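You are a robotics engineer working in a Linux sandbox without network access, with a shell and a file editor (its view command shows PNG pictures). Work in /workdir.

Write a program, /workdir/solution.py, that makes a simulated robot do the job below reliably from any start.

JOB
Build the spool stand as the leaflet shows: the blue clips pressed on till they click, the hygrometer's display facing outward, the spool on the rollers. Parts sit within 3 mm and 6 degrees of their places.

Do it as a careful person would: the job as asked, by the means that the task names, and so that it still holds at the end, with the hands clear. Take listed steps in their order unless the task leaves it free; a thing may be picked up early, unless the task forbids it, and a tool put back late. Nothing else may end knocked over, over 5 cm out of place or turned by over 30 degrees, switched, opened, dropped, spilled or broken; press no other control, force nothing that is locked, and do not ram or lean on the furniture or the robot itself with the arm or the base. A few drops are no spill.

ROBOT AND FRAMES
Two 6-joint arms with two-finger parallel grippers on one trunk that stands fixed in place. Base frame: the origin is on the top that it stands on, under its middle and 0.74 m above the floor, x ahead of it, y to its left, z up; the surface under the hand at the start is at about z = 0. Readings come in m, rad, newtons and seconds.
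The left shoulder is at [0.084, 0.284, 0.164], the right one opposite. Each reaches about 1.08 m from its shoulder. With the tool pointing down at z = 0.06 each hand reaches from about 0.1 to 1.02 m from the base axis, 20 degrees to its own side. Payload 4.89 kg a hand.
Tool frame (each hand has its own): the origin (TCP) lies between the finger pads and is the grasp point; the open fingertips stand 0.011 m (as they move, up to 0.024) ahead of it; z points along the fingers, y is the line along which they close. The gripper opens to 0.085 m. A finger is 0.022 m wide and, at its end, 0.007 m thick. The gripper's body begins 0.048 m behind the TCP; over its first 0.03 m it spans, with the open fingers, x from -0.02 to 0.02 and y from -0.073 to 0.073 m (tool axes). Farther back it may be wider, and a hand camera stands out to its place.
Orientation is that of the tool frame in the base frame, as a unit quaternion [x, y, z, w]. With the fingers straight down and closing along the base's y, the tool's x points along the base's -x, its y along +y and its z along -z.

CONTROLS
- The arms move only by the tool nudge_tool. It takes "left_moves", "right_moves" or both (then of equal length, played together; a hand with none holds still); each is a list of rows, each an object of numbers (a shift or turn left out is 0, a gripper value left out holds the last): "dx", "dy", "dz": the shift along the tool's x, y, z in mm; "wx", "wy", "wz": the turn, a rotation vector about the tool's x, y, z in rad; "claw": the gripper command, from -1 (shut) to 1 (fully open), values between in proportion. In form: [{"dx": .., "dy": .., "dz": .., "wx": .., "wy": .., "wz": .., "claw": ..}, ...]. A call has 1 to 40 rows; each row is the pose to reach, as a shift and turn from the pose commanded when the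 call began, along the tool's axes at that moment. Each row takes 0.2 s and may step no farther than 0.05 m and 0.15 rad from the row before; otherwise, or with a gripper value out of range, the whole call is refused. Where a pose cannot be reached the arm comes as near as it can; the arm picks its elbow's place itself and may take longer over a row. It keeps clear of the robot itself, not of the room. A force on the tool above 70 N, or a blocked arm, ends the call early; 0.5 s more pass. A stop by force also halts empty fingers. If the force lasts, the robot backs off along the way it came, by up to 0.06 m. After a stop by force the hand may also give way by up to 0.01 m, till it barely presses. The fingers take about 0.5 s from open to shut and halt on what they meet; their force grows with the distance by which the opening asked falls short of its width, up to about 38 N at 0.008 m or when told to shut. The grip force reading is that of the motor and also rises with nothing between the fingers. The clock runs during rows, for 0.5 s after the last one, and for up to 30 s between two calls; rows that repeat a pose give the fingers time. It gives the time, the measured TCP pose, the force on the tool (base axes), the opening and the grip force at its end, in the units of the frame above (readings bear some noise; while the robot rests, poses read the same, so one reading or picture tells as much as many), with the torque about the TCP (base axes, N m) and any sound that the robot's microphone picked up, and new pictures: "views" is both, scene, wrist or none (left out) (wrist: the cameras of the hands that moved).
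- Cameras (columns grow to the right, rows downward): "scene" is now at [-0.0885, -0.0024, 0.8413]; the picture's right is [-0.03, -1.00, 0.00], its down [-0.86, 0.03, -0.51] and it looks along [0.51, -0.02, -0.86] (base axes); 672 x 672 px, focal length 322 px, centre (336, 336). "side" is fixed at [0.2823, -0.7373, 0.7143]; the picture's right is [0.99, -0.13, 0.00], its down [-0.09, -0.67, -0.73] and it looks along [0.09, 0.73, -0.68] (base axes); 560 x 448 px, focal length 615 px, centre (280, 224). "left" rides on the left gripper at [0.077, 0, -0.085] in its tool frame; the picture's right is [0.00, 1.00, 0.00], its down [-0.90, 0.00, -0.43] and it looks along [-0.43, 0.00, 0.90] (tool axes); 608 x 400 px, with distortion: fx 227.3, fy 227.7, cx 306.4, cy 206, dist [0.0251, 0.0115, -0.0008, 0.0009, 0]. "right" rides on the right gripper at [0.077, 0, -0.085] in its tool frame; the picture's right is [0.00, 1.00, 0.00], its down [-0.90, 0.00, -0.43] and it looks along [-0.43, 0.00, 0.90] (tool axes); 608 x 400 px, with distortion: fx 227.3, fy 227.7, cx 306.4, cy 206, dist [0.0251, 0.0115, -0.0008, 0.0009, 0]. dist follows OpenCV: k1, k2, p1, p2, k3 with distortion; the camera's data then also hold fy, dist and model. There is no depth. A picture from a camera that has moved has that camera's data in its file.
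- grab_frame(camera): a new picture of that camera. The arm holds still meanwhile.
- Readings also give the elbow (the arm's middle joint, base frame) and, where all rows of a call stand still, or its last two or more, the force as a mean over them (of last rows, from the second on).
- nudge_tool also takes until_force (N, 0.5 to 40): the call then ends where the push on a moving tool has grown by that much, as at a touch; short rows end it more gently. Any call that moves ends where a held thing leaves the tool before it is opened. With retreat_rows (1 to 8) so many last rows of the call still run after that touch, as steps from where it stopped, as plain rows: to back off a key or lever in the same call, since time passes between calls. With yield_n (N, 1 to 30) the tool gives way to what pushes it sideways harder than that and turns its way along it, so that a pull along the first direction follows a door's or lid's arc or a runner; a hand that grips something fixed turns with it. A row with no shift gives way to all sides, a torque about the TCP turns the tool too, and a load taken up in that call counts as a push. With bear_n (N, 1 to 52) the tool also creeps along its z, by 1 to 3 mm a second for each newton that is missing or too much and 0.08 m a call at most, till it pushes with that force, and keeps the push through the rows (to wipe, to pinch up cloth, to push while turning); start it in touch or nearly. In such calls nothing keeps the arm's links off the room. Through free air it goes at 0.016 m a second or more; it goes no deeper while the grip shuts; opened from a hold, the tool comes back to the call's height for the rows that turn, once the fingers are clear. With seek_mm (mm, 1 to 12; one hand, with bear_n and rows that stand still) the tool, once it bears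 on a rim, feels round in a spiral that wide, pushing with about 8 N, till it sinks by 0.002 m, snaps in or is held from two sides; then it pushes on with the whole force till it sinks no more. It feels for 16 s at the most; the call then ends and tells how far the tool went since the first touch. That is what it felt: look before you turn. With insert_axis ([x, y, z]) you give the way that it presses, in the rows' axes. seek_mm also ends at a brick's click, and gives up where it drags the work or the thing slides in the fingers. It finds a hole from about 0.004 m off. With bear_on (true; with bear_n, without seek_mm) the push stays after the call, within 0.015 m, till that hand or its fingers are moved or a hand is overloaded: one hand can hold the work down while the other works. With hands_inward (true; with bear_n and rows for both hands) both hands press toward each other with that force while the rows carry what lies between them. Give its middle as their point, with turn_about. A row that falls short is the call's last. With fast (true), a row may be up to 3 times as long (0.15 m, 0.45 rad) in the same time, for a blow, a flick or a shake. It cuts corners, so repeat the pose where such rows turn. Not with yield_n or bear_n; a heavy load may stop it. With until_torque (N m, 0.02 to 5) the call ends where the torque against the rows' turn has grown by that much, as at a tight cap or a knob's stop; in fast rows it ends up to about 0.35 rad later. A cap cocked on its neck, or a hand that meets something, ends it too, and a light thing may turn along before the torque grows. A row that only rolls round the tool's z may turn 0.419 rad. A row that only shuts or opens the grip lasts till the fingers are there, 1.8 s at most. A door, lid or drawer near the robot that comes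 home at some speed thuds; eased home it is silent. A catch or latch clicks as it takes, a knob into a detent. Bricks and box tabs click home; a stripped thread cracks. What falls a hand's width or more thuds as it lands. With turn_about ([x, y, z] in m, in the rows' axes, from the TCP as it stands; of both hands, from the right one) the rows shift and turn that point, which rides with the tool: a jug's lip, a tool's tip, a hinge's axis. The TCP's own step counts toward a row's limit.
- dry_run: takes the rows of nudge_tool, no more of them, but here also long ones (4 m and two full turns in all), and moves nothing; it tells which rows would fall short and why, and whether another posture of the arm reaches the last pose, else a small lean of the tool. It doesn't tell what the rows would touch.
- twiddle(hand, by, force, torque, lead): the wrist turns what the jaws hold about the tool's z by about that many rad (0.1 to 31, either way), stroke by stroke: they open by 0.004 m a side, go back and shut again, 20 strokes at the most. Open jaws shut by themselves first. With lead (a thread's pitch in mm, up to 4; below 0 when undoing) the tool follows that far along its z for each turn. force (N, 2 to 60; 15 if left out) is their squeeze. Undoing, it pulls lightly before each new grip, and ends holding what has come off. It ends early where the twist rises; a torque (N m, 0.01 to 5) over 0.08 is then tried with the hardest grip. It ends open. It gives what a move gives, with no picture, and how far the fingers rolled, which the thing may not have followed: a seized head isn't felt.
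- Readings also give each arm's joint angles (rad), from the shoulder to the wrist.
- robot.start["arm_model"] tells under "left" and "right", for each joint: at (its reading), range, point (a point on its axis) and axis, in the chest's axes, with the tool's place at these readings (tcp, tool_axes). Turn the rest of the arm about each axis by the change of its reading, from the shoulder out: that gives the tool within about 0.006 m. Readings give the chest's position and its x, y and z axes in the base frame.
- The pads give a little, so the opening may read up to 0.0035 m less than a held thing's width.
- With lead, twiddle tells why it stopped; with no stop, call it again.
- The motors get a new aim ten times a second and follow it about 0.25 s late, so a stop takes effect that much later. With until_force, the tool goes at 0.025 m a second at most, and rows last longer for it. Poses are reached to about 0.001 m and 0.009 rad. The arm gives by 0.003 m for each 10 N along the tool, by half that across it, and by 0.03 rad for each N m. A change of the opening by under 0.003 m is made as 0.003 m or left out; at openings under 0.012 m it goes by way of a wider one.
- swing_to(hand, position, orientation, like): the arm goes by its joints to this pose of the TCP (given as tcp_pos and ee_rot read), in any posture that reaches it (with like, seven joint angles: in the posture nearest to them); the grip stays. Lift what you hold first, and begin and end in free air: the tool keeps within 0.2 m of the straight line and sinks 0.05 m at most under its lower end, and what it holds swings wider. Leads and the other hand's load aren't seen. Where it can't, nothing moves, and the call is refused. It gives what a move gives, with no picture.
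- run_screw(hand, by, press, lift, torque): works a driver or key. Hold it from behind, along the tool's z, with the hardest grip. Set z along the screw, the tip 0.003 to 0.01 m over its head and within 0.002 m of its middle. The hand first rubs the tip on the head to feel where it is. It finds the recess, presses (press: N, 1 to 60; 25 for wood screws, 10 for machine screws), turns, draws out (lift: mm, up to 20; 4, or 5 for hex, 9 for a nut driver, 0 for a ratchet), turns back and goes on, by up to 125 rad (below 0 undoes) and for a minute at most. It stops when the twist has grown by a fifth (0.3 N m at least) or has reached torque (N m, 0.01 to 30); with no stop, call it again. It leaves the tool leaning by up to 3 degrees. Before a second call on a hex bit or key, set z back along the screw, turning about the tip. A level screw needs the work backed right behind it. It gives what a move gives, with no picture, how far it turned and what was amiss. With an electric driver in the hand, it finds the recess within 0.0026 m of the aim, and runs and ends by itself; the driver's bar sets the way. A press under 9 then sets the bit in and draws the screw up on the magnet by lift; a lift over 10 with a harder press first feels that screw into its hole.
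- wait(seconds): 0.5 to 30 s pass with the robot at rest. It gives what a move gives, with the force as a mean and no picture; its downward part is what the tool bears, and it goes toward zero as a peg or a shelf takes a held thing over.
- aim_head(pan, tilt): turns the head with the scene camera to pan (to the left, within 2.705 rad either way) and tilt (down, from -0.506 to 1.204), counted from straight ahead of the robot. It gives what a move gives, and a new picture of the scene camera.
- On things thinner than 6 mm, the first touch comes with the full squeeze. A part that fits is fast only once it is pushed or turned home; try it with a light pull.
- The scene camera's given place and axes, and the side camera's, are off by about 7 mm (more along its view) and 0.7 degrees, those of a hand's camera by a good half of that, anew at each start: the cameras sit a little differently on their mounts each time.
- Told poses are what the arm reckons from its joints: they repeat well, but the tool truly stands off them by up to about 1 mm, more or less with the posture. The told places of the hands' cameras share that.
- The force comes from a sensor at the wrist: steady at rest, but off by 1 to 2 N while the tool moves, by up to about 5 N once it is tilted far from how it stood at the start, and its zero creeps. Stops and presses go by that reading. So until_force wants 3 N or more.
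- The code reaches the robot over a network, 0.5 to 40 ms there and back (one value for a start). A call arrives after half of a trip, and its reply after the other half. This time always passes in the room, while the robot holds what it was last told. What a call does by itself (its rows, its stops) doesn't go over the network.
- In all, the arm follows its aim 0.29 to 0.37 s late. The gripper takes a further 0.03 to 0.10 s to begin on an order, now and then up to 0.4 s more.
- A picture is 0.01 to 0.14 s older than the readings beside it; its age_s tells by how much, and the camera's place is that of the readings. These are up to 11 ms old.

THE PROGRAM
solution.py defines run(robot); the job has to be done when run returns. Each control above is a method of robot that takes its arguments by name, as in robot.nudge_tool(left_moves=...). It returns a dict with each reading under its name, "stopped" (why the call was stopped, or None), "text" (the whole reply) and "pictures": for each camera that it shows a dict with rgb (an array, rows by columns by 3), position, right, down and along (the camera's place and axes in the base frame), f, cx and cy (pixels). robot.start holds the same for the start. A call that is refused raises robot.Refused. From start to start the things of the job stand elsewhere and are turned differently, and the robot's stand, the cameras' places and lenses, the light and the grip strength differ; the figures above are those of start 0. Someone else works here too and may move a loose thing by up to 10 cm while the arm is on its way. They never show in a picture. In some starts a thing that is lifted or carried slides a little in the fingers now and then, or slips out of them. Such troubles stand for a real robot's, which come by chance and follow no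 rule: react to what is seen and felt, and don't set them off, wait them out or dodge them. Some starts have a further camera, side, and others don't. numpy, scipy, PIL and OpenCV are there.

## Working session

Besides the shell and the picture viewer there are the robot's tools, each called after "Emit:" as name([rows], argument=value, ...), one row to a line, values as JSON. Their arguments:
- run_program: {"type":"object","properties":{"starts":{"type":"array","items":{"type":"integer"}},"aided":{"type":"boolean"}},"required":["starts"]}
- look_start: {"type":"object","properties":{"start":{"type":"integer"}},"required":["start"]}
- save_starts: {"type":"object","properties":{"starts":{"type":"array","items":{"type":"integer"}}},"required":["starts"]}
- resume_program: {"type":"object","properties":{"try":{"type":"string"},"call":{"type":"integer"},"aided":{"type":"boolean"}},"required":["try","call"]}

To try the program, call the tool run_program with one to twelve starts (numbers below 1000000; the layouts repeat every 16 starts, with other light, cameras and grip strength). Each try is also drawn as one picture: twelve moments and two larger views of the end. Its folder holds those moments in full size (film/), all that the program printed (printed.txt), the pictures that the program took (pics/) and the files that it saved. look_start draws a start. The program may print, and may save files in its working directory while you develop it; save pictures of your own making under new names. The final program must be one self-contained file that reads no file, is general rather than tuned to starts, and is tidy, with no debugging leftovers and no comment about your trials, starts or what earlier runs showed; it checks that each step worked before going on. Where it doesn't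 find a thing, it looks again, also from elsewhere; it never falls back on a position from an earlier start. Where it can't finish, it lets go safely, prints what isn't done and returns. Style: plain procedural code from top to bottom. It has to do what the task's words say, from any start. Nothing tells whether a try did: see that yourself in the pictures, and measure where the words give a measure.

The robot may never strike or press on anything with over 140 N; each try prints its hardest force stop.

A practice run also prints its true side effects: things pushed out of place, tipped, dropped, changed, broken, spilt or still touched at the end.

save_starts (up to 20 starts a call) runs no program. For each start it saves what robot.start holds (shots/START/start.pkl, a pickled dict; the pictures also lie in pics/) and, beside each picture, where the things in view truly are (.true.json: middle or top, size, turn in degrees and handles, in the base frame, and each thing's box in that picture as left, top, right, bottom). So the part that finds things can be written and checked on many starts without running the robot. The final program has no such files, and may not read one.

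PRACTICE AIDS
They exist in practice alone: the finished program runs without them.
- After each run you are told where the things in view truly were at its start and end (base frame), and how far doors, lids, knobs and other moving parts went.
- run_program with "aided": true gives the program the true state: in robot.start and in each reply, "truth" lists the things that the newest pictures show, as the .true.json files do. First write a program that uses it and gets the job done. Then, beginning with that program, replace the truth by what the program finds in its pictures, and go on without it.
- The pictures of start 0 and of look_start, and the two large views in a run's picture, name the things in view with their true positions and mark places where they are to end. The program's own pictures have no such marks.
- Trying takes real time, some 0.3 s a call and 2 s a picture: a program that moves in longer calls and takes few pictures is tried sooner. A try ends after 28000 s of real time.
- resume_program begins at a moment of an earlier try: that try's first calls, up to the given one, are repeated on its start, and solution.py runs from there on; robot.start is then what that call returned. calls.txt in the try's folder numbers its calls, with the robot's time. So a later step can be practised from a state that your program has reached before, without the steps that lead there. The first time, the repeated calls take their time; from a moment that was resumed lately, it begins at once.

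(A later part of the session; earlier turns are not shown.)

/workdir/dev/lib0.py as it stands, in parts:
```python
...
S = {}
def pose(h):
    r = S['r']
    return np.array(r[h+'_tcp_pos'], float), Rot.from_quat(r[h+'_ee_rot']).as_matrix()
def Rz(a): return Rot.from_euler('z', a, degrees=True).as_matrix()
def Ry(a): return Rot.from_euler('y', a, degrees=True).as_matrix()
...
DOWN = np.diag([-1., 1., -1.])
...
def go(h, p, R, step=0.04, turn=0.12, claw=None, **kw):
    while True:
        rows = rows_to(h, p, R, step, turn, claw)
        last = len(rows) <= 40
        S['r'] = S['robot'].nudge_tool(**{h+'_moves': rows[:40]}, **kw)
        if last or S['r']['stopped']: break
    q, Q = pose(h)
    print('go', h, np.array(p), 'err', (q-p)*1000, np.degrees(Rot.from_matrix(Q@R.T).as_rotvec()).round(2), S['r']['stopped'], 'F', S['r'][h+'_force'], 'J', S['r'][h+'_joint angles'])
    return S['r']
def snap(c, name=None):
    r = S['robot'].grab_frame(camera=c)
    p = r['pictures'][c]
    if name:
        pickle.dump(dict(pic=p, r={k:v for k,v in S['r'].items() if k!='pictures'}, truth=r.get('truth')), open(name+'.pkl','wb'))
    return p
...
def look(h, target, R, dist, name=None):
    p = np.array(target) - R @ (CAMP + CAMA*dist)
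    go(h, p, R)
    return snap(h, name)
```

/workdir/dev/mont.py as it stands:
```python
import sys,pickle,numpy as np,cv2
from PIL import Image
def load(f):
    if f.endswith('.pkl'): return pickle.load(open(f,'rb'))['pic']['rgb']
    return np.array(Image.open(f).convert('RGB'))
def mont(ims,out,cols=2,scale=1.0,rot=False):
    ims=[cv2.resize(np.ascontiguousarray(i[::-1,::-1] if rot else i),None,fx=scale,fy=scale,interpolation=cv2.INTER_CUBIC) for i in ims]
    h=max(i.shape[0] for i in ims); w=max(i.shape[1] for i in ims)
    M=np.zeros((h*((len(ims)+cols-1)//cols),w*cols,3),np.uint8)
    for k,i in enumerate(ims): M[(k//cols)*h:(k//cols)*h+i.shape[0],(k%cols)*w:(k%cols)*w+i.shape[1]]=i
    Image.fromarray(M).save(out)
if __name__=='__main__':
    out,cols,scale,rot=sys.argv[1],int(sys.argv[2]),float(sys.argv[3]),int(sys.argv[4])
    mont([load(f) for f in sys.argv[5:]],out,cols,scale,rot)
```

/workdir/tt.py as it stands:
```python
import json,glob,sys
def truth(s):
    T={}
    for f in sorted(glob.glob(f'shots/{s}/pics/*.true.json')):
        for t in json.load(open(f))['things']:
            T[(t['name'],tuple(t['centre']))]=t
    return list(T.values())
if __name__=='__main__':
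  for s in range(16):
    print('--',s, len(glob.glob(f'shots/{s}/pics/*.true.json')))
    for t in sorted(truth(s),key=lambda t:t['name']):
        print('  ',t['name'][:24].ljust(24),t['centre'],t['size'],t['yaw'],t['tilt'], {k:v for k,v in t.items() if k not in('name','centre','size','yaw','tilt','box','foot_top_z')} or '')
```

View /workdir/pics/a.png

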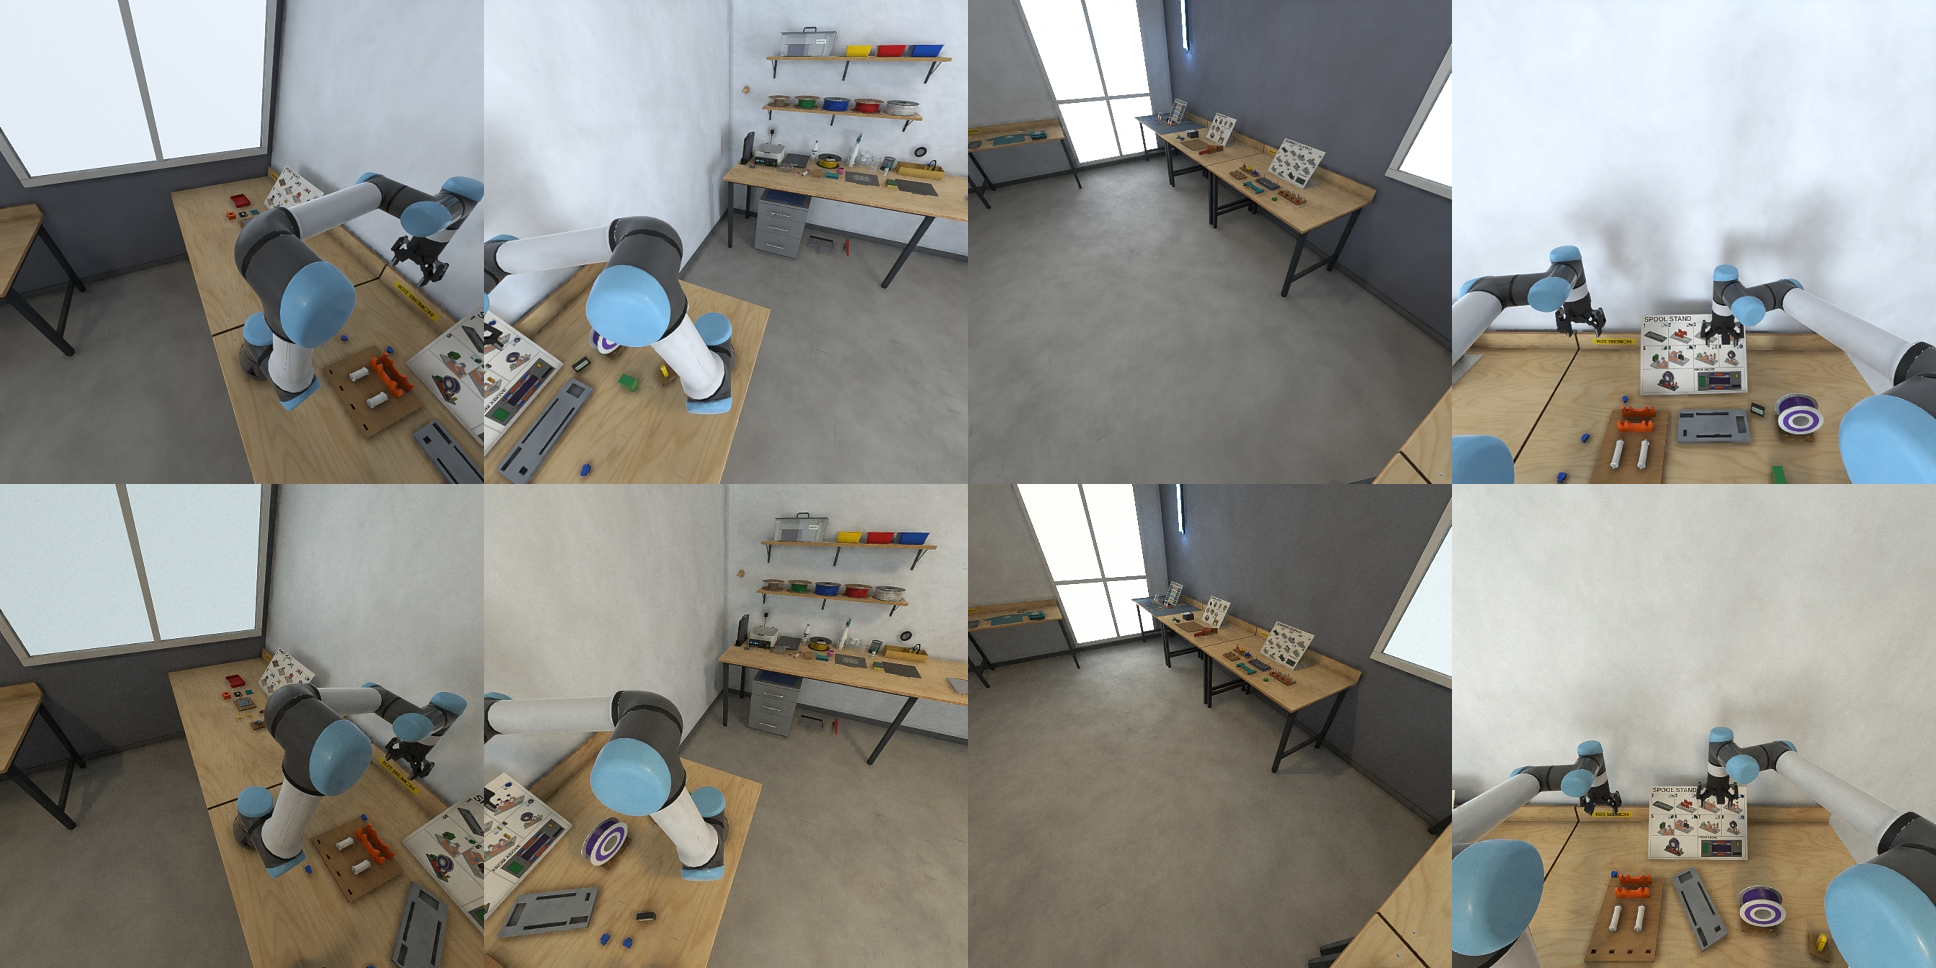

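```bash
cd /workdir; cat > dev/k0.py <<'E'
import pickle,numpy as np,glob
np.set_printoptions(precision=4,suppress=True,linewidth=200)
from scipy.spatial.transform import Rotation as Rot
def zero(m):
    pts=np.array(m['point']); ax=np.array(m['axis']); tcp=np.array(m['tcp']); T=np.array(m['tool_axes']).T
    for j in range(7):
        if j==2: continue
        R=Rot.from_rotvec(-m['at'][j]*ax[j]/np.linalg.norm(ax[j])).as_matrix(); c=pts[j].copy()
        pts[j+1:]=(pts[j+1:]-c)@R.T+c; ax[j+1:]=ax[j+1:]@R.T; tcp=R@(tcp-c)+c; T=R@T
    return pts,ax,tcp,T
for h in('left','right'):
    Z=[zero(pickle.load(open(f'shots/{s}/start.pkl','rb'))['arm_model'][h]) for s in range(16)]
    for k in range(4):
        a=np.array([z[k] for z in Z]); print(h,k); print(a.mean(0), 'sd',a.std(0).max())
for f in sorted(glob.glob('runs/003_start0/*.pkl')):
    d=pickle.load(open(f,'rb')); q=d['pic']; r=d['r']
    h=min(('left','right'),key=lambda h:np.linalg.norm(q['position']-r[h+'_tcp_pos']))
    R=Rot.from_quat(r[h+'_ee_rot']).as_matrix()
    print(h,R.T@(q['position']-r[h+'_tcp_pos']),R.T@q['along'],R.T@q['right'],r[h+'_tcp_pos'],r[h+'_ee_rot'])
E
python3 dev/k0.py
```

```text
left 0
[[0.06  0.42  0.   ]
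 [0.06  0.282 0.   ]
 [0.06  0.282 0.   ]
 [0.06  0.413 0.425]
 [0.06  0.413 0.817]
 [0.06  0.286 0.817]
 [0.16  0.186 0.817]] sd 0.00010175417354467048
left 1
[[ 0.  0. -1.]
 [-0.  1.  0.]
 [ 0.  0.  0.]
 [-0.  1.  0.]
 [ 0. -1. -0.]
 [ 1.  0. -0.]
 [-0.  1.  0.]] sd 9.333282714790444e-05
left 2
[0.16  0.044 0.817] sd 9.463883472801827e-05
left 3
[[-1.     -0.0001  0.    ]
 [-0.      0.     -1.    ]
 [ 0.0001 -1.     -0.    ]] sd 9.369125745027504e-05
right 0
[[ 0.06  -0.42   0.   ]
 [ 0.06  -0.282  0.   ]
 [ 0.06  -0.282  0.   ]
 [ 0.06  -0.413  0.425]
 [ 0.06  -0.413  0.817]
 [ 0.06  -0.286  0.817]
 [ 0.16  -0.186  0.817]] sd 7.424816018535318e-05
right 1
[[ 0.  0.  1.]
 [-0.  1.  0.]
 [ 0.  0.  0.]
 [-0.  1.  0.]
 [ 0. -1. -0.]
 [-1. -0.  0.]
 [-0.  1.  0.]] sd 5.939756945520463e-05
right 2
[ 0.16   -0.0439  0.817 ] sd 8.213960783581608e-05
right 3
[[-1.  0. -0.]
 [-0. -0.  1.]
 [ 0.  1.  0.]] sd 8.835577859787843e-05
right [ 0.0766  0.0006 -0.0849] [-0.4298 -0.0004  0.9029] [0.0012 1.     0.0011] [0.5997, -0.0886, 0.1341] [-0.016, 0.97, 0.005, 0.244]
right [ 0.0767  0.0002 -0.085 ] [-0.4288  0.0006  0.9034] [ 0.0004  1.     -0.0005] [0.593, 0.1122, 0.134] [-0.018, 0.969, 0.006, 0.248]
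right [ 0.0768  0.0003 -0.0848] [-0.4296  0.0004  0.903 ] [-0.0009  1.     -0.0007] [0.6921, -0.0371, 0.2647] [-0.02, 0.969, 0.003, 0.244]
right [ 0.0767  0.0002 -0.085 ] [-0.4283  0.0021  0.9036] [ 0.0006  1.     -0.0021] [0.6959, -0.1363, 0.2647] [-0.015, 0.97, 0.001, 0.245]
right [ 0.0767  0.0003 -0.0848] [-0.4291 -0.0009  0.9032] [0.0005 1.0001 0.0012] [0.6894, 0.0625, 0.2641] [-0.018, 0.968, 0.008, 0.249]
right [ 0.0769  0.0002 -0.085 ] [-0.4288  0.0016  0.9034] [ 0.0005  1.     -0.0014] [0.6851, 0.162, 0.2657] [-0.017, 0.969, 0.005, 0.248]
right [ 0.0766  0.0002 -0.0853] [-0.4289  0.0021  0.9033] [ 0.0012  1.     -0.0018] [0.6332, -0.0374, 0.1826] [-0.017, 0.97, 0.004, 0.244]
right [ 0.0766  0.0002 -0.0848] [-0.4283  0.0003  0.9036] [-0.      1.     -0.0003] [0.6378, -0.1382, 0.1831] [-0.014, 0.968, 0.006, 0.249]
right [ 0.0768  0.0001 -0.0847] [-0.4299  0.0002  0.9029] [ 0.0005  1.     -0.    ] [0.6297, 0.0629, 0.1841] [-0.018, 0.969, 0.004, 0.246]
right [ 0.0771  0.0003 -0.0841] [-0.4294  0.0004  0.9031] [ 0.0004  1.     -0.0001] [0.6266, 0.1629, 0.184] [-0.018, 0.969, 0.004, 0.246]
right [ 0.0768 -0.     -0.0849] [-0.4294  0.0006  0.9031] [ 0.      1.     -0.0007] [0.543, 0.01, 0.2476] [-0.017, 0.97, 0.001, 0.244]
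right [ 0.0768 -0.0002 -0.085 ] [-0.4294  0.0014  0.9031] [ 0.0018  1.     -0.0009] [0.4401, -0.0567, 0.0835] [-0.001, 1.0, 0.0, 0.001]
right [ 0.077   0.0002 -0.0847] [-0.4301 -0.0017  0.9028] [-0.0006  1.      0.0015] [0.4627, -0.0577, 0.0795] [0.0, 0.985, 0.002, -0.174]
left [ 0.0764 -0.0005 -0.0849] [-0.4286 -0.0006  0.9035] [0.0007 1.     0.001 ] [0.3161, 0.3963, 0.0423] [0.001, 1.0, 0.002, -0.004]
left [ 0.0761 -0.0011 -0.0845] [-0.4285  0.0006  0.9036] [ 0.0012  1.     -0.0001] [0.4167, 0.3726, 0.0438] [0.001, 1.0, -0.002, 0.001]
right [ 0.0772  0.0003 -0.0848] [-0.4287  0.0008  0.9033] [ 0.0007  1.     -0.0005] [0.2292, -0.2817, 0.1027] [-0.002, 1.0, -0.001, -0.001]
left [ 0.0764 -0.0006 -0.0844] [-0.4286 -0.0008  0.9034] [0.0009 1.     0.0013] [0.419, 0.2041, 0.1072] [0.001, 1.0, 0.002, -0.001]
right [ 0.0768  0.0002 -0.0846] [-0.4298  0.0004  0.9029] [0.0021 1.     0.0006] [0.2905, -0.2327, 0.0905] [0.003, 1.0, 0.002, -0.001]
left [ 0.076  -0.0006 -0.0844] [-0.4278 -0.0005  0.904 ] [0.0006 1.     0.0009] [0.3556, 0.2054, 0.09] [-0.004, 1.0, 0.0, 0.001]
left [ 0.0763 -0.0005 -0.0846] [-0.4274 -0.0006  0.9041] [-0.0001  1.      0.0007] [0.2826, 0.2047, 0.0801] [0.0, 1.0, 0.0, 0.002]
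```

```bash
cd /workdir; cat > dev/e3.py <<'E'
def run(robot):
    S['robot']=robot; S['r']=robot.start
    h='left'
    go('right',[0.35,-0.6,0.35],DOWN)
    go(h,[0.38,0.3,0.2],DOWN)
    def rep(tag):
        r=robot.grab_frame(camera=h); p=r['pictures'][h]
        q,Q=pose(h)
        print('T',tag,q*1000,S['r'][h+'_ee_rot'],p['position']*1000,p['along'],Q.T@(p['position']-q)*1000,S['r'][h+'_joint angles'],S['r'][h+'_force'],[k for k in r if k not in S['r']], h+'_tcp_pos' in r)
    rep('0')
    for i in range(3):
        S['r']=robot.wait(seconds=0.5); rep('wait')
    for d in [0.3,0.3,0.3,-0.3,-0.3,1,-1,0,0]:
        S['r']=robot.nudge_tool(left_moves=[dict(dy=d)]); rep(d)
    for i in range(3):
        S['r']=robot.nudge_tool(left_moves=[dict(dy=30),dict(dy=0)]); rep('back')
    # fingers
    go(h,[0.40,0.47,0.15],DOWN)
    for c in [1,0.5,0,-0.5,-0.8,-1]:
        S['r']=robot.nudge_tool(left_moves=[dict(claw=c)]*3); snap(h,'fing%g'%c); print('T claw',c,S['r']['left_finger_gap'],S['r']['left_gripper_force'])
    S['r']=robot.nudge_tool(left_moves=[dict(claw=1)]*3)
    # clip
    c=np.array([0.398,0.372,0.006])
    for k,yaw in enumerate([0,-50,-100]):
        R=Rz(yaw)@Ry(-30)@DOWN
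        go(h,[0.4,0.40,0.12],R)
        p=c+Rz(yaw)@np.array([0.035,0,0.03])
        if k==2: p[2]+=0.04
        go(h,p,R); snap(h,'clip%d'%k)
    go(h,[0.4,0.40,0.15],DOWN)
    # frames, rollers
    for k,(yaw,tilt,d) in enumerate([(0,-35,0.16),(0,0,0.16),(60,-10,0.17),(-60,-10,0.17),(0,20,0.17)]):
        R=Rz(yaw)@Ry(tilt)@DOWN
        go(h,[0.40,0.205,0.17],R)
        look(h,[0.417,0.205,0.045],R,d,'frame%d'%k)
    for k,(yaw,tilt,d) in enumerate([(0,20,0.15),(80,0,0.15),(-80,0,0.15),(-90,-30,0.15)]):
        R=Rz(yaw)@Ry(tilt)@DOWN
        go(h,[0.33,0.205,0.17],R)
        look(h,[0.33,0.205,0.026],R,d,'roller%d'%k)
    go(h,[0.33,0.205,0.17],DOWN)
    look(h,[0.28,0.205,0.014],Ry(25)@DOWN,0.15,'holes')
    go(h,[0.35,0.1,0.2],DOWN)
    for k,(yaw,tilt,d,dy) in enumerate([(0,0,0.17,0),(0,22,0.15,0.06),(0,22,0.15,-0.06),(-80,10,0.18,0),(80,10,0.18,0),(40,-20,0.22,0),(-40,-20,0.22,0),(0,10,0.28,0)]):
        R=Rz(yaw)@Ry(tilt)@DOWN
        go(h,[0.40,-0.05,0.2],R)
        look(h,[0.43,-0.057+dy,0.016],R,d,'base%d'%k)
    go(h,[0.35,-0.1,0.25],DOWN)
    for name,c,views in [('pod',[0.288,-0.234,0.03],[(0,0,0.16),(-70,-20,0.16)]),('eye',[0.21,-0.305,0.05],[(-30,0,0.17),(-100,-25,0.17),(-150,-20,0.17)]),('hyg',[0.47,-0.2,0.03],[(-23,-10,0.19),(-80,-10,0.22)]),('spool',[0.432,-0.335,0.1],[(0,-20,0.24),(-90,0,0.24),(-45,-10,0.24)])]:
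        for k,(yaw,tilt,d) in enumerate(views):
            R=Rz(yaw)@Ry(tilt)@DOWN
            go(h,[c[0]-0.02,c[1]+0.03,0.25],R)
            look(h,c,R,d,name+str(k))
            go(h,[c[0]-0.02,c[1]+0.03,0.25],R)
E
sed -i "s/^    print('go', h/    if S['r']['stopped'] or np.linalg.norm(q-p)>0.003: print('go', h/" dev/lib0.py
cat dev/lib0.py dev/e3.py > solution.py
```

```text
(no output)
```

Emit:
run_program(starts=[0])

```text
start 0: the program ran to its end; ended at 160 s after 153 calls; force stops 0; side effects: none; picture: runs/005_start0/film.png
truly, at the start (base frame, m): stand base middle [0.436, -0.057, 0.008], turned 91.0 degrees; orange side frame middle [0.417, 0.205, 0.033], turned -90.0 degrees; white roller middle [0.347, 0.244, 0.026], turned -90.0 degrees; orange side frame middle [0.463, 0.205, 0.033], turned -90.0 degrees; white roller middle [0.347, 0.164, 0.026], turned -90.0 degrees; green desiccant pod middle [0.288, -0.234, 0.022], turned -89.0 degrees; black hygrometer middle [0.484, -0.22, 0.019], turned -113.0 degrees; yellow filament eye middle [0.194, -0.305, 0.04], turned -119.0 degrees; small sample spool middle [0.432, -0.335, 0.084], turned -93.0 degrees; blue axle clip middle [0.298, 0.396, 0.006], turned 85.0 degrees; blue axle clip middle [0.398, 0.372, 0.006], turned -22.0 degrees; blue axle clip middle [0.261, -0.024, 0.006], turned 116.0 degrees; blue axle clip middle [0.526, 0.273, 0.006], turned -144.0 degrees; leaflet middle [0.645, 0.013, 0.133], turned -88.0 degrees; spool rest middle [0.432, -0.333, 0.01], turned -93.0 degrees; parts board middle [0.365, 0.205, 0.009], turned -90.0 degrees
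truly, at the end (base frame, m): stand base middle [0.436, -0.057, 0.008], turned 91.0 degrees; orange side frame middle [0.417, 0.205, 0.033], turned -90.0 degrees; white roller middle [0.347, 0.244, 0.026], turned -90.0 degrees; orange side frame middle [0.463, 0.205, 0.033], turned -90.0 degrees; white roller middle [0.347, 0.164, 0.026], turned -90.0 degrees; green desiccant pod middle [0.288, -0.234, 0.022], turned -89.0 degrees; black hygrometer middle [0.484, -0.22, 0.019], turned -113.0 degrees; yellow filament eye middle [0.194, -0.305, 0.04], turned -119.0 degrees; small sample spool middle [0.432, -0.335, 0.084], turned -93.0 degrees; blue axle clip middle [0.298, 0.396, 0.006], turned 85.0 degrees; blue axle clip middle [0.398, 0.372, 0.006], turned -22.0 degrees; blue axle clip middle [0.261, -0.024, 0.006], turned 116.0 degrees; blue axle clip middle [0.526, 0.273, 0.006], turned -144.0 degrees; spool rest middle [0.432, -0.333, 0.01], turned -93.0 degrees; guide rest middle [0.194, -0.305, 0.007], turned -119.0 degrees; leaflet middle [0.645, 0.013, 0.133], turned -88.0 degrees
1.869, 1.571, -0.047] [0.1, -0.8, -0.6] ['taken'] False
T back [379.6 300.5 199.6] [0.001, 1.0, 0.001, 0.0] [303.1 299.9 284.1] [ 0.4283  0.0005 -0.9036] [ 76.4988  -0.584  -84.5012] [-0.045, -0.387, 0.0, 2.257, 1.869, 1.573, -0.045] [0.9, 0.0, -0.3] ['taken'] False
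T back [380.  300.4 199.5] [0.001, 1.0, 0.001, -0.001] [303.6 299.8 284. ] [ 0.4282  0.0003 -0.9037] [ 76.5677  -0.5841 -84.3482] [-0.045, -0.386, 0.0, 2.257, 1.871, 1.573, -0.045] [0.1, -0.1, -0.5] ['taken'] False
T back [379.9 300.1 199.4] [0.001, 1.0, 0.001, -0.001] [303.4 299.5 284. ] [ 0.4282  0.0005 -0.9036] [ 76.6679  -0.5841 -84.448 ] [-0.044, -0.386, 0.0, 2.257, 1.871, 1.573, -0.045] [0.3, -0.5, -0.7] ['taken'] False
T claw 1 0.0851 0.0
T claw 0.5 0.0644 0.1
T claw 0 0.0425 0.1
T claw -0.5 0.0212 0.0
T claw -0.8 0.0088 0.1
T claw -1 0.0 30.4
go left [0.433 0.372 0.036] err [-32.1  30.4  84.2] [-0.34  1.04  0.38] None F [-0.3, -2.4, -1.8] J [-0.562, -0.555, 0.0, 2.77, 2.651, 1.309, -0.497]
go left [ 0.2962 -0.234   0.0895] err [-3.2   3.5  18.72] [0.23 0.   0.23] None F [-0.2, -0.4, -0.5] J [1.031, 0.562, 0.0, 1.466, 2.026, 1.573, 1.035]
go left [ 0.19  -0.275  0.25 ] err [58.6 53.2  0.6] [-11.36 -10.07 -29.83] None F [0.7, -1.2, -1.5] J [1.08, 0.288, 0.0, 1.576, 2.126, 1.564, 0.033]
go left [ 0.2134 -0.307   0.1185] err [ 35.2225  84.05   130.79  ] [-11.46  -9.56 -29.33] None F [0.4, -0.3, -1.0] J [1.079, 0.291, 0.0, 1.573, 2.122, 1.557, 0.042]
go left [ 0.19  -0.275  0.25 ] err [58.6 52.1 -0.6] [-11.49  -9.67 -29.32] None F [0.2, -0.4, -1.1] J [1.079, 0.291, 0.0, 1.573, 2.122, 1.557, 0.042]
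go left [ 0.19  -0.275  0.25 ] err [58.6 52.1 -0.6] [10.01  3.17 40.11] None F [0.2, -0.4, -1.1] J [1.079, 0.291, 0.0, 1.573, 2.122, 1.557, 0.042]
go left [ 0.2144 -0.28    0.1137] err [ 34.286   57.0672 134.5606] [ 9.96  3.14 39.59] None F [-0.1, 0.0, -0.8] J [1.079, 0.291, 0.0, 1.574, 2.124, 1.555, 0.033]
go left [ 0.19  -0.275  0.25 ] err [58.7 52.1 -1.6] [ 9.96  3.14 39.59] None F [0.1, -0.1, -0.9] J [1.079, 0.291, 0.0, 1.574, 2.124, 1.555, 0.033]
go left [ 0.19  -0.275  0.25 ] err [57.5 51.1 -1.6] [ 5.98 -0.1  89.11] None F [0.6, -0.5, -0.5] J [1.08, 0.293, 0.0, 1.573, 2.124, 1.553, 0.026]
go left [ 0.2271 -0.2951  0.1157] err [ 20.4813  71.3165 132.6878] [ 6.   -0.08 89.27] None F [0.6, -0.5, -0.6] J [1.079, 0.293, 0.0, 1.573, 2.124, 1.553, 0.026]
go left [ 0.19  -0.275  0.25 ] err [57.6 51.2 -1.6] [ 6.   -0.08 89.27] None F [0.6, -0.4, -0.7] J [1.079, 0.293, 0.0, 1.573, 2.124, 1.553, 0.026]
```

```bash
cd /workdir; d=$(ls -d runs/* | tail -1); cut -c1-260 $d/printed.txt | head -20; cd $d; python3 ../../dev/mont.py ../../pics/a.png 3 1.05 1 fing1.pkl fing0.pkl fing-1.pkl clip?.pkl frame0.pkl frame2.pkl roller3.pkl eye1.pkl spool0.pkl spool1.pkl
```

```text
T 0 [379.6 300.4 199.8] [0.001, 1.0, 0.0, 0.0] [303.1 299.8 284.1] [ 0.4297  0.0003 -0.903 ] [ 76.4986  -0.753  -84.3   ] [-0.044, -0.387, 0.0, 2.258, 1.871, 1.571, -0.045] [0.7, 0.2, -0.1] ['taken'] False
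T wait [379.6 300.4 199.9] [0.001, 1.0, 0.0, 0.0] [303.2 299.9 284.2] [ 0.4283 -0.0007 -0.9037] [ 76.3988  -0.6528 -84.3   ] [-0.045, -0.387, 0.0, 2.257, 1.869, 1.571, -0.047] [1.1, 0.1, -0.4] ['taken'] False
T wait [379.6 300.5 199.9] [0.001, 1.0, 0.0, 0.0] [303.2 299.9 284.2] [ 0.4284 -0.0007 -0.9036] [ 76.3986  -0.7528 -84.3   ] [-0.045, -0.387, 0.0, 2.257, 1.869, 1.571, -0.047] [1.3, 0.2, -0.5] ['taken'] False
T wait [379.6 300.5 199.9] [0.001, 1.0, 0.0, 0.0] [303.2 299.9 284.2] [ 0.4283 -0.0007 -0.9037] [ 76.3986  -0.7528 -84.3   ] [-0.045, -0.387, 0.0, 2.257, 1.869, 1.571, -0.047] [1.2, 0.0, -0.4] ['taken'] False
T 0.3 [379.6 300.4 199.9] [0.001, 1.0, 0.0, 0.0] [303.2 299.9 284.2] [ 0.4284 -0.0007 -0.9036] [ 76.3988  -0.6528 -84.3   ] [-0.045, -0.387, 0.0, 2.257, 1.869, 1.571, -0.047] [1.0, 0.1, -0.3] ['taken'] False
T 0.3 [379.6 300.5 199.9] [0.001, 1.0, 0.0, 0.0] [303.2 299.9 284.2] [ 0.4284 -0.0007 -0.9036] [ 76.3986  -0.7528 -84.3   ] [-0.045, -0.387, 0.0, 2.257, 1.869, 1.571, -0.047] [1.1, 0.0, -0.1] ['taken'] False
T 0.3 [379.6 301.3 199.9] [0.001, 1.0, 0.0, 0.0] [303.3 300.7 284.2] [ 0.4283 -0.0011 -0.9037] [ 76.2986  -0.7526 -84.3   ] [-0.049, -0.387, 0.0, 2.258, 1.869, 1.571, -0.051] [0.2, -1.2, -0.6] ['taken'] False
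T -0.3 [379.6 301.3 199.9] [0.001, 1.0, 0.0, 0.0] [303.4 300.7 284.2] [ 0.4283 -0.001  -0.9036] [ 76.1986  -0.7524 -84.3   ] [-0.049, -0.387, 0.0, 2.258, 1.869, 1.571, -0.051] [0.2, -0.8, -0.3] ['taken'] False
T -0.3 [379.5 300.4 199.7] [0.001, 1.0, 0.0, 0.0] [303.4 299.8 284.3] [ 0.4281 -0.0008 -0.9037] [ 76.0986  -0.7522 -84.6   ] [-0.045, -0.387, 0.0, 2.257, 1.869, 1.571, -0.047] [0.5, -0.7, -0.6] ['taken'] False
T 1 [379.6 301.4 199.8] [0.001, 1.0, 0.0, 0.0] [303.3 300.8 284.2] [ 0.4282 -0.0011 -0.9036] [ 76.2986  -0.7526 -84.4   ] [-0.049, -0.387, 0.0, 2.258, 1.869, 1.571, -0.051] [0.3, -1.3, -0.3] ['taken'] False
T -1 [379.7 300.2 199.7] [0.001, 1.0, 0.0, 0.0] [303.3 299.8 284.2] [ 0.4283 -0.001  -0.9036] [ 76.399   -0.5528 -84.5   ] [-0.045, -0.387, 0.0, 2.257, 1.869, 1.571, -0.047] [0.2, -1.1, -0.7] ['taken'] False
T 0 [379.7 300.2 199.7] [0.001, 1.0, 0.0, 0.0] [303.2 299.8 284.2] [ 0.4283 -0.0011 -0.9036] [ 76.499  -0.553 -84.5  ] [-0.045, -0.387, 0.0, 2.257, 1.869, 1.571, -0.047] [0.4, -1.2, -0.6] ['taken'] False
T 0 [379.7 300.2 199.7] [0.001, 1.0, 0.0, 0.0] [303.2 299.8 284.2] [ 0.4283 -0.0011 -0.9036] [ 76.499  -0.553 -84.5  ] [-0.045, -0.387, 0.0, 2.257, 1.869, 1.571, -0.047] [0.1, -0.8, -0.6] ['taken'] False
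T back [379.6 300.5 199.6] [0.001, 1.0, 0.001, 0.0] [303.1 299.9 284.1] [ 0.4283  0.0005 -0.9036] [ 76.4988  -0.584  -84.5012] [-0.045, -0.387, 0.0, 2.257, 1.869, 1.573, -0.045] [0.9, 0.0, -0.3] ['taken'] False
T back [380.  300.4 199.5] [0.001, 1.0, 0.001, -0.001] [303.6 299.8 284. ] [ 0.4282  0.0003 -0.9037] [ 76.5677  -0.5841 -84.3482] [-0.045, -0.386, 0.0, 2.257, 1.871, 1.573, -0.045] [0.1, -0.1, -0.5] ['taken'] False
T back [379.9 300.1 199.4] [0.001, 1.0, 0.001, -0.001] [303.4 299.5 284. ] [ 0.4282  0.0005 -0.9036] [ 76.6679  -0.5841 -84.448 ] [-0.044, -0.386, 0.0, 2.257, 1.871, 1.573, -0.045] [0.3, -0.5, -0.7] ['taken'] False
T claw 1 0.0851 0.0
T claw 0.5 0.0644 0.1
T claw 0 0.0425 0.1
T claw -0.5 0.0212 0.0
```

View /workdir/pics/a.png

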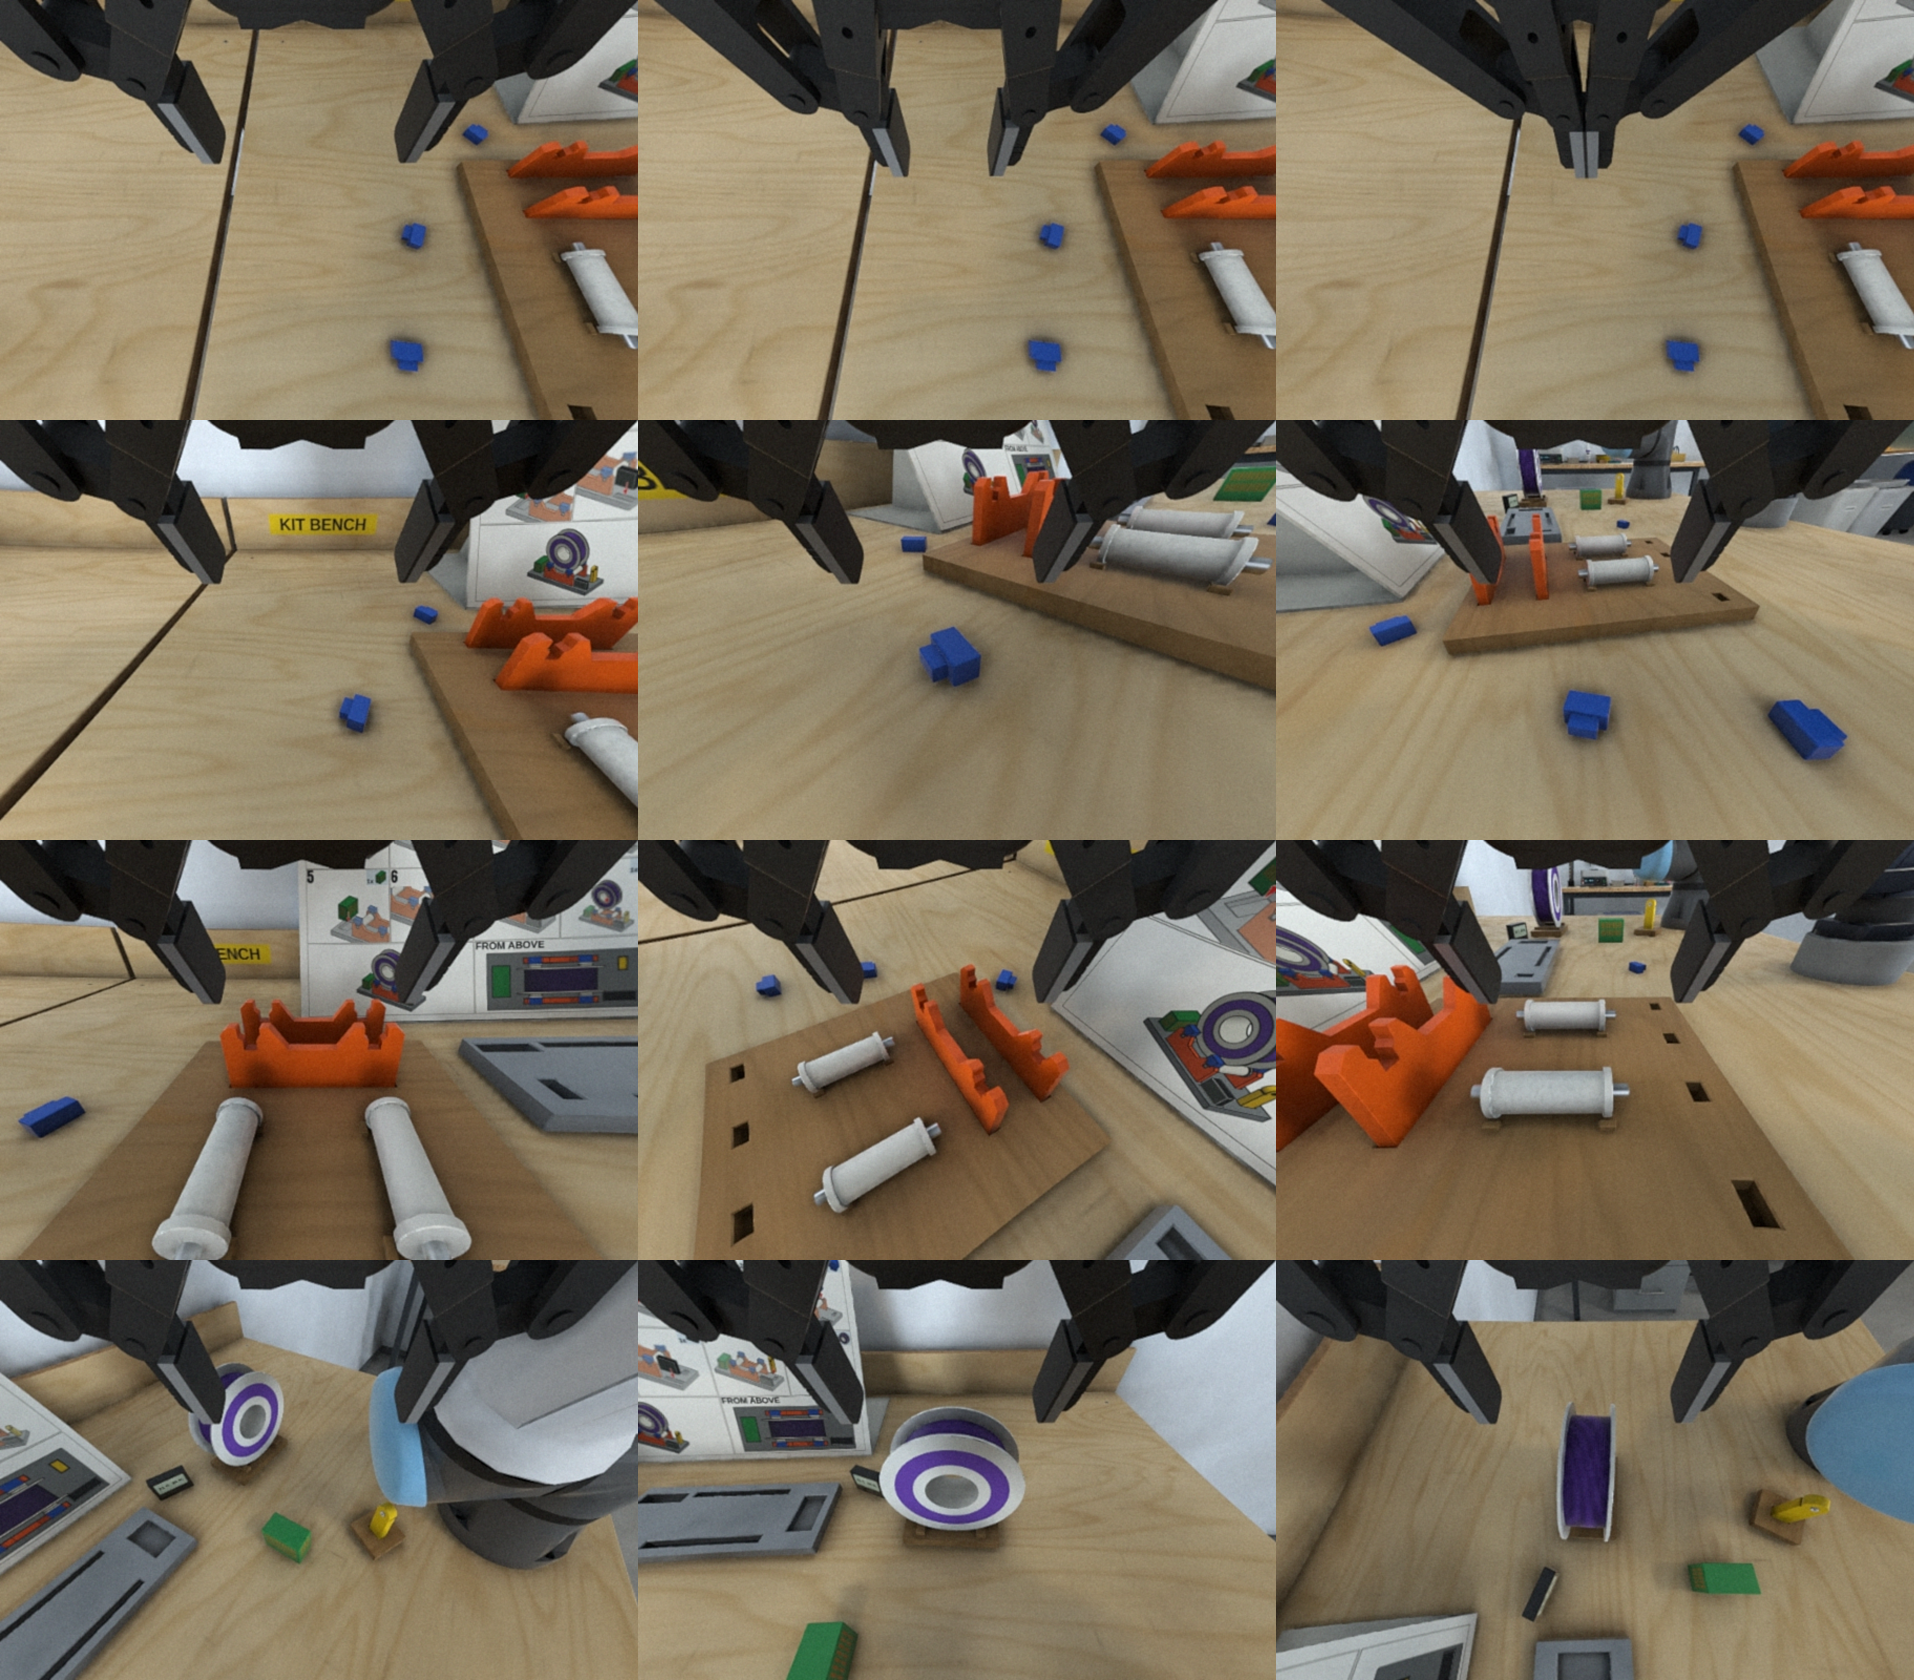

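```bash
cd /workdir
cat > dev/geo.py <<'E'
import numpy as np, cv2, pickle
from scipy.spatial import ConvexHull
from scipy.spatial.transform import Rotation as Rot
from scipy.optimize import least_squares
from PIL import Image
np.set_printoptions(precision=4,suppress=True,linewidth=200)
def pose(p=(0,0,0),w=(0,0,0)):
    T=np.eye(4); T[:3,:3]=Rot.from_rotvec(w).as_matrix(); T[:3,3]=p; return T
def inv(T):
    I=np.eye(4); I[:3,:3]=T[:3,:3].T; I[:3,3]=-T[:3,:3].T@T[:3,3]; return I
def move(T,P): return P@T[:3,:3].T+T[:3,3]
def load(f):
    d=pickle.load(open(f,'rb')); p=d['pic']
    K=np.array([[p['f'],0,p['cx']],[0,p.get('fy',p['f']),p['cy']],[0,0,1]])
    h,w=p['rgb'].shape[:2]
    mx,my=cv2.initUndistortRectifyMap(K,np.array(p.get('dist',np.zeros(5)),float),None,K,(w,h),cv2.CV_32FC1)
    rgb=cv2.remap(p['rgb'],mx,my,cv2.INTER_CUBIC).astype(np.float32)
    T=np.eye(4); T[:3,:3]=Rot.from_matrix(np.array([p['right'],p['down'],p['along']]).T).as_matrix(); T[:3,3]=p['position']
    return dict(rgb=rgb,K=K,T=T,r=d['r'],ok=(mx>1)&(my>1)&(mx<w-2)&(my<h-2))
def project(v,T,P):
    q=move(inv(T),P); return (q/q[:,2:])[:,:2]*[v['K'][0,0],v['K'][1,1]]+v['K'][:2,2]
def rectify(v,C,Tp,xr,yr,res=0.0002):
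    xs=np.arange(xr[0],xr[1],res); ys=np.arange(yr[1],yr[0],-res)
    X,Y=np.meshgrid(xs,ys); P=move(Tp,np.c_[X.ravel(),Y.ravel(),np.zeros(X.size)])
    u=project(v,v['T']@C,P).astype(np.float32).reshape(X.shape+(2,))
    return cv2.remap(v['rgb'],u[...,0],u[...,1],cv2.INTER_CUBIC).clip(0,255).astype(np.uint8)
def grid(im,xr,yr,res,step=0.005):
    im=im.copy()
    for x in np.arange(np.ceil(xr[0]/step),xr[1]/step)*step:
        for y in np.arange(np.ceil(yr[0]/step),yr[1]/step)*step:
            c=(int(round((x-xr[0])/res)),int(round((yr[1]-y)/res)))
            big=abs(round(x/step))%2==0 and abs(round(y/step))%2==0
            cv2.circle(im,c,2 if big else 1,(0,255,255) if abs(x)<1e-6 or abs(y)<1e-6 else (0,255,0),-1)
    return im
E
cat > dev/cal0.py <<'E'
# bundle adjustment on generic features: hand-eye of the left camera in run 005
from geo import *
import glob
fs=sorted(glob.glob('../runs/005_start0/*.pkl')); fs=[f for f in fs if 'fing' not in f and 'eye' not in f]
V=[load(f) for f in fs]
sift=cv2.SIFT_create(contrastThreshold=0.01)
G=np.mean([v['rgb'].mean(2) for v in V],0); fm=cv2.erode(((G>60)&V[0]['ok']).astype(np.uint8),np.ones((15,15)))
fm[235:]=fm[235:]*0+ (np.abs(np.arange(608)-306)<60)[None]*(np.arange(235,400)<340)[:,None]
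for v in V:
    g=cv2.resize(v['rgb'].mean(2),None,fx=2,fy=2,interpolation=cv2.INTER_CUBIC).clip(0,255).astype(np.uint8)
    k,d=sift.detectAndCompute(g,cv2.resize(fm,None,fx=2,fy=2)); v['u']=(np.array([a.pt for a in k])-0.25-0.5)/2; v['d']=d
def rays(v,C,u):
    T=v['T']@C; d=np.c_[(u-v['K'][:2,2])/[v['K'][0,0],v['K'][1,1]],np.ones(len(u))]@T[:3,:3].T
    return T[:3,3],d/np.linalg.norm(d,axis=1)[:,None]
M=[]
bf=cv2.BFMatcher()
def res(a,b,C,ua,ub):
    o1,d1=rays(a,C,ua); o2,d2=rays(b,C,ub); t=o2-o1; t/=np.linalg.norm(t)
    n1=np.cross(t,d1); n2=np.cross(t,d2)
    return (n1*d2).sum(1)/np.sqrt((n1**2).sum(1)+(n2**2).sum(1))*227
for i,a in enumerate(V):
    for b in V[:i]:
        if np.linalg.norm(a['T'][:3,3]-b['T'][:3,3])<0.04: continue
        m=[x for x,y in bf.knnMatch(a['d'],b['d'],2) if x.distance<0.65*y.distance]
        if len(m)<8: continue
        ua=a['u'][[x.queryIdx for x in m]]; ub=b['u'][[x.trainIdx for x in m]]
        ok=abs(res(a,b,np.eye(4),ua,ub))<12
        if ok.sum()>=8: M.append((a,b,ua[ok],ub[ok]))
print(len(M),sum(len(m[2]) for m in M))
f=lambda x:np.concatenate([res(a,b,pose(x[:3]*1e-3,x[3:]*1e-2),ua,ub) for a,b,ua,ub in M])
s=least_squares(f,np.zeros(6),loss='cauchy',f_scale=2); s=least_squares(f,s.x,loss='cauchy',f_scale=0.4)
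print(s.x,np.median(abs(f(np.zeros(6)))),np.median(abs(s.fun)),np.sqrt(np.diag(np.linalg.inv(s.jac.T@s.jac)))*0.4)
C=pose(s.x[:3]*1e-3,s.x[3:]*1e-2); np.save('C0left.npy',C)
B=pose([0.436,-0.057,0.016],[0,0,np.radians(91)]); xr=(-0.13,0.13); yr=(-0.055,0.055)
ims=[rectify(load(f'../runs/005_start0/base{k}.pkl'),C,B,xr,yr,0.00025) for k in (0,1,2,3,4,7)]
Image.fromarray(np.vstack([np.hstack([grid(i,xr,yr,0.00025,0.01) for i in ims[j:j+2]]) for j in (0,2,4)])).save('../pics/a.png')
E
cd dev; python3 cal0.py
```

```text
63 937
[-3.1691  1.2829  1.3961 -0.1396  0.3234  0.6515] 1.6198603170782475 0.6839561483527172 [0.1326 0.1562 0.2408 0.0723 0.0604 0.0465]
```

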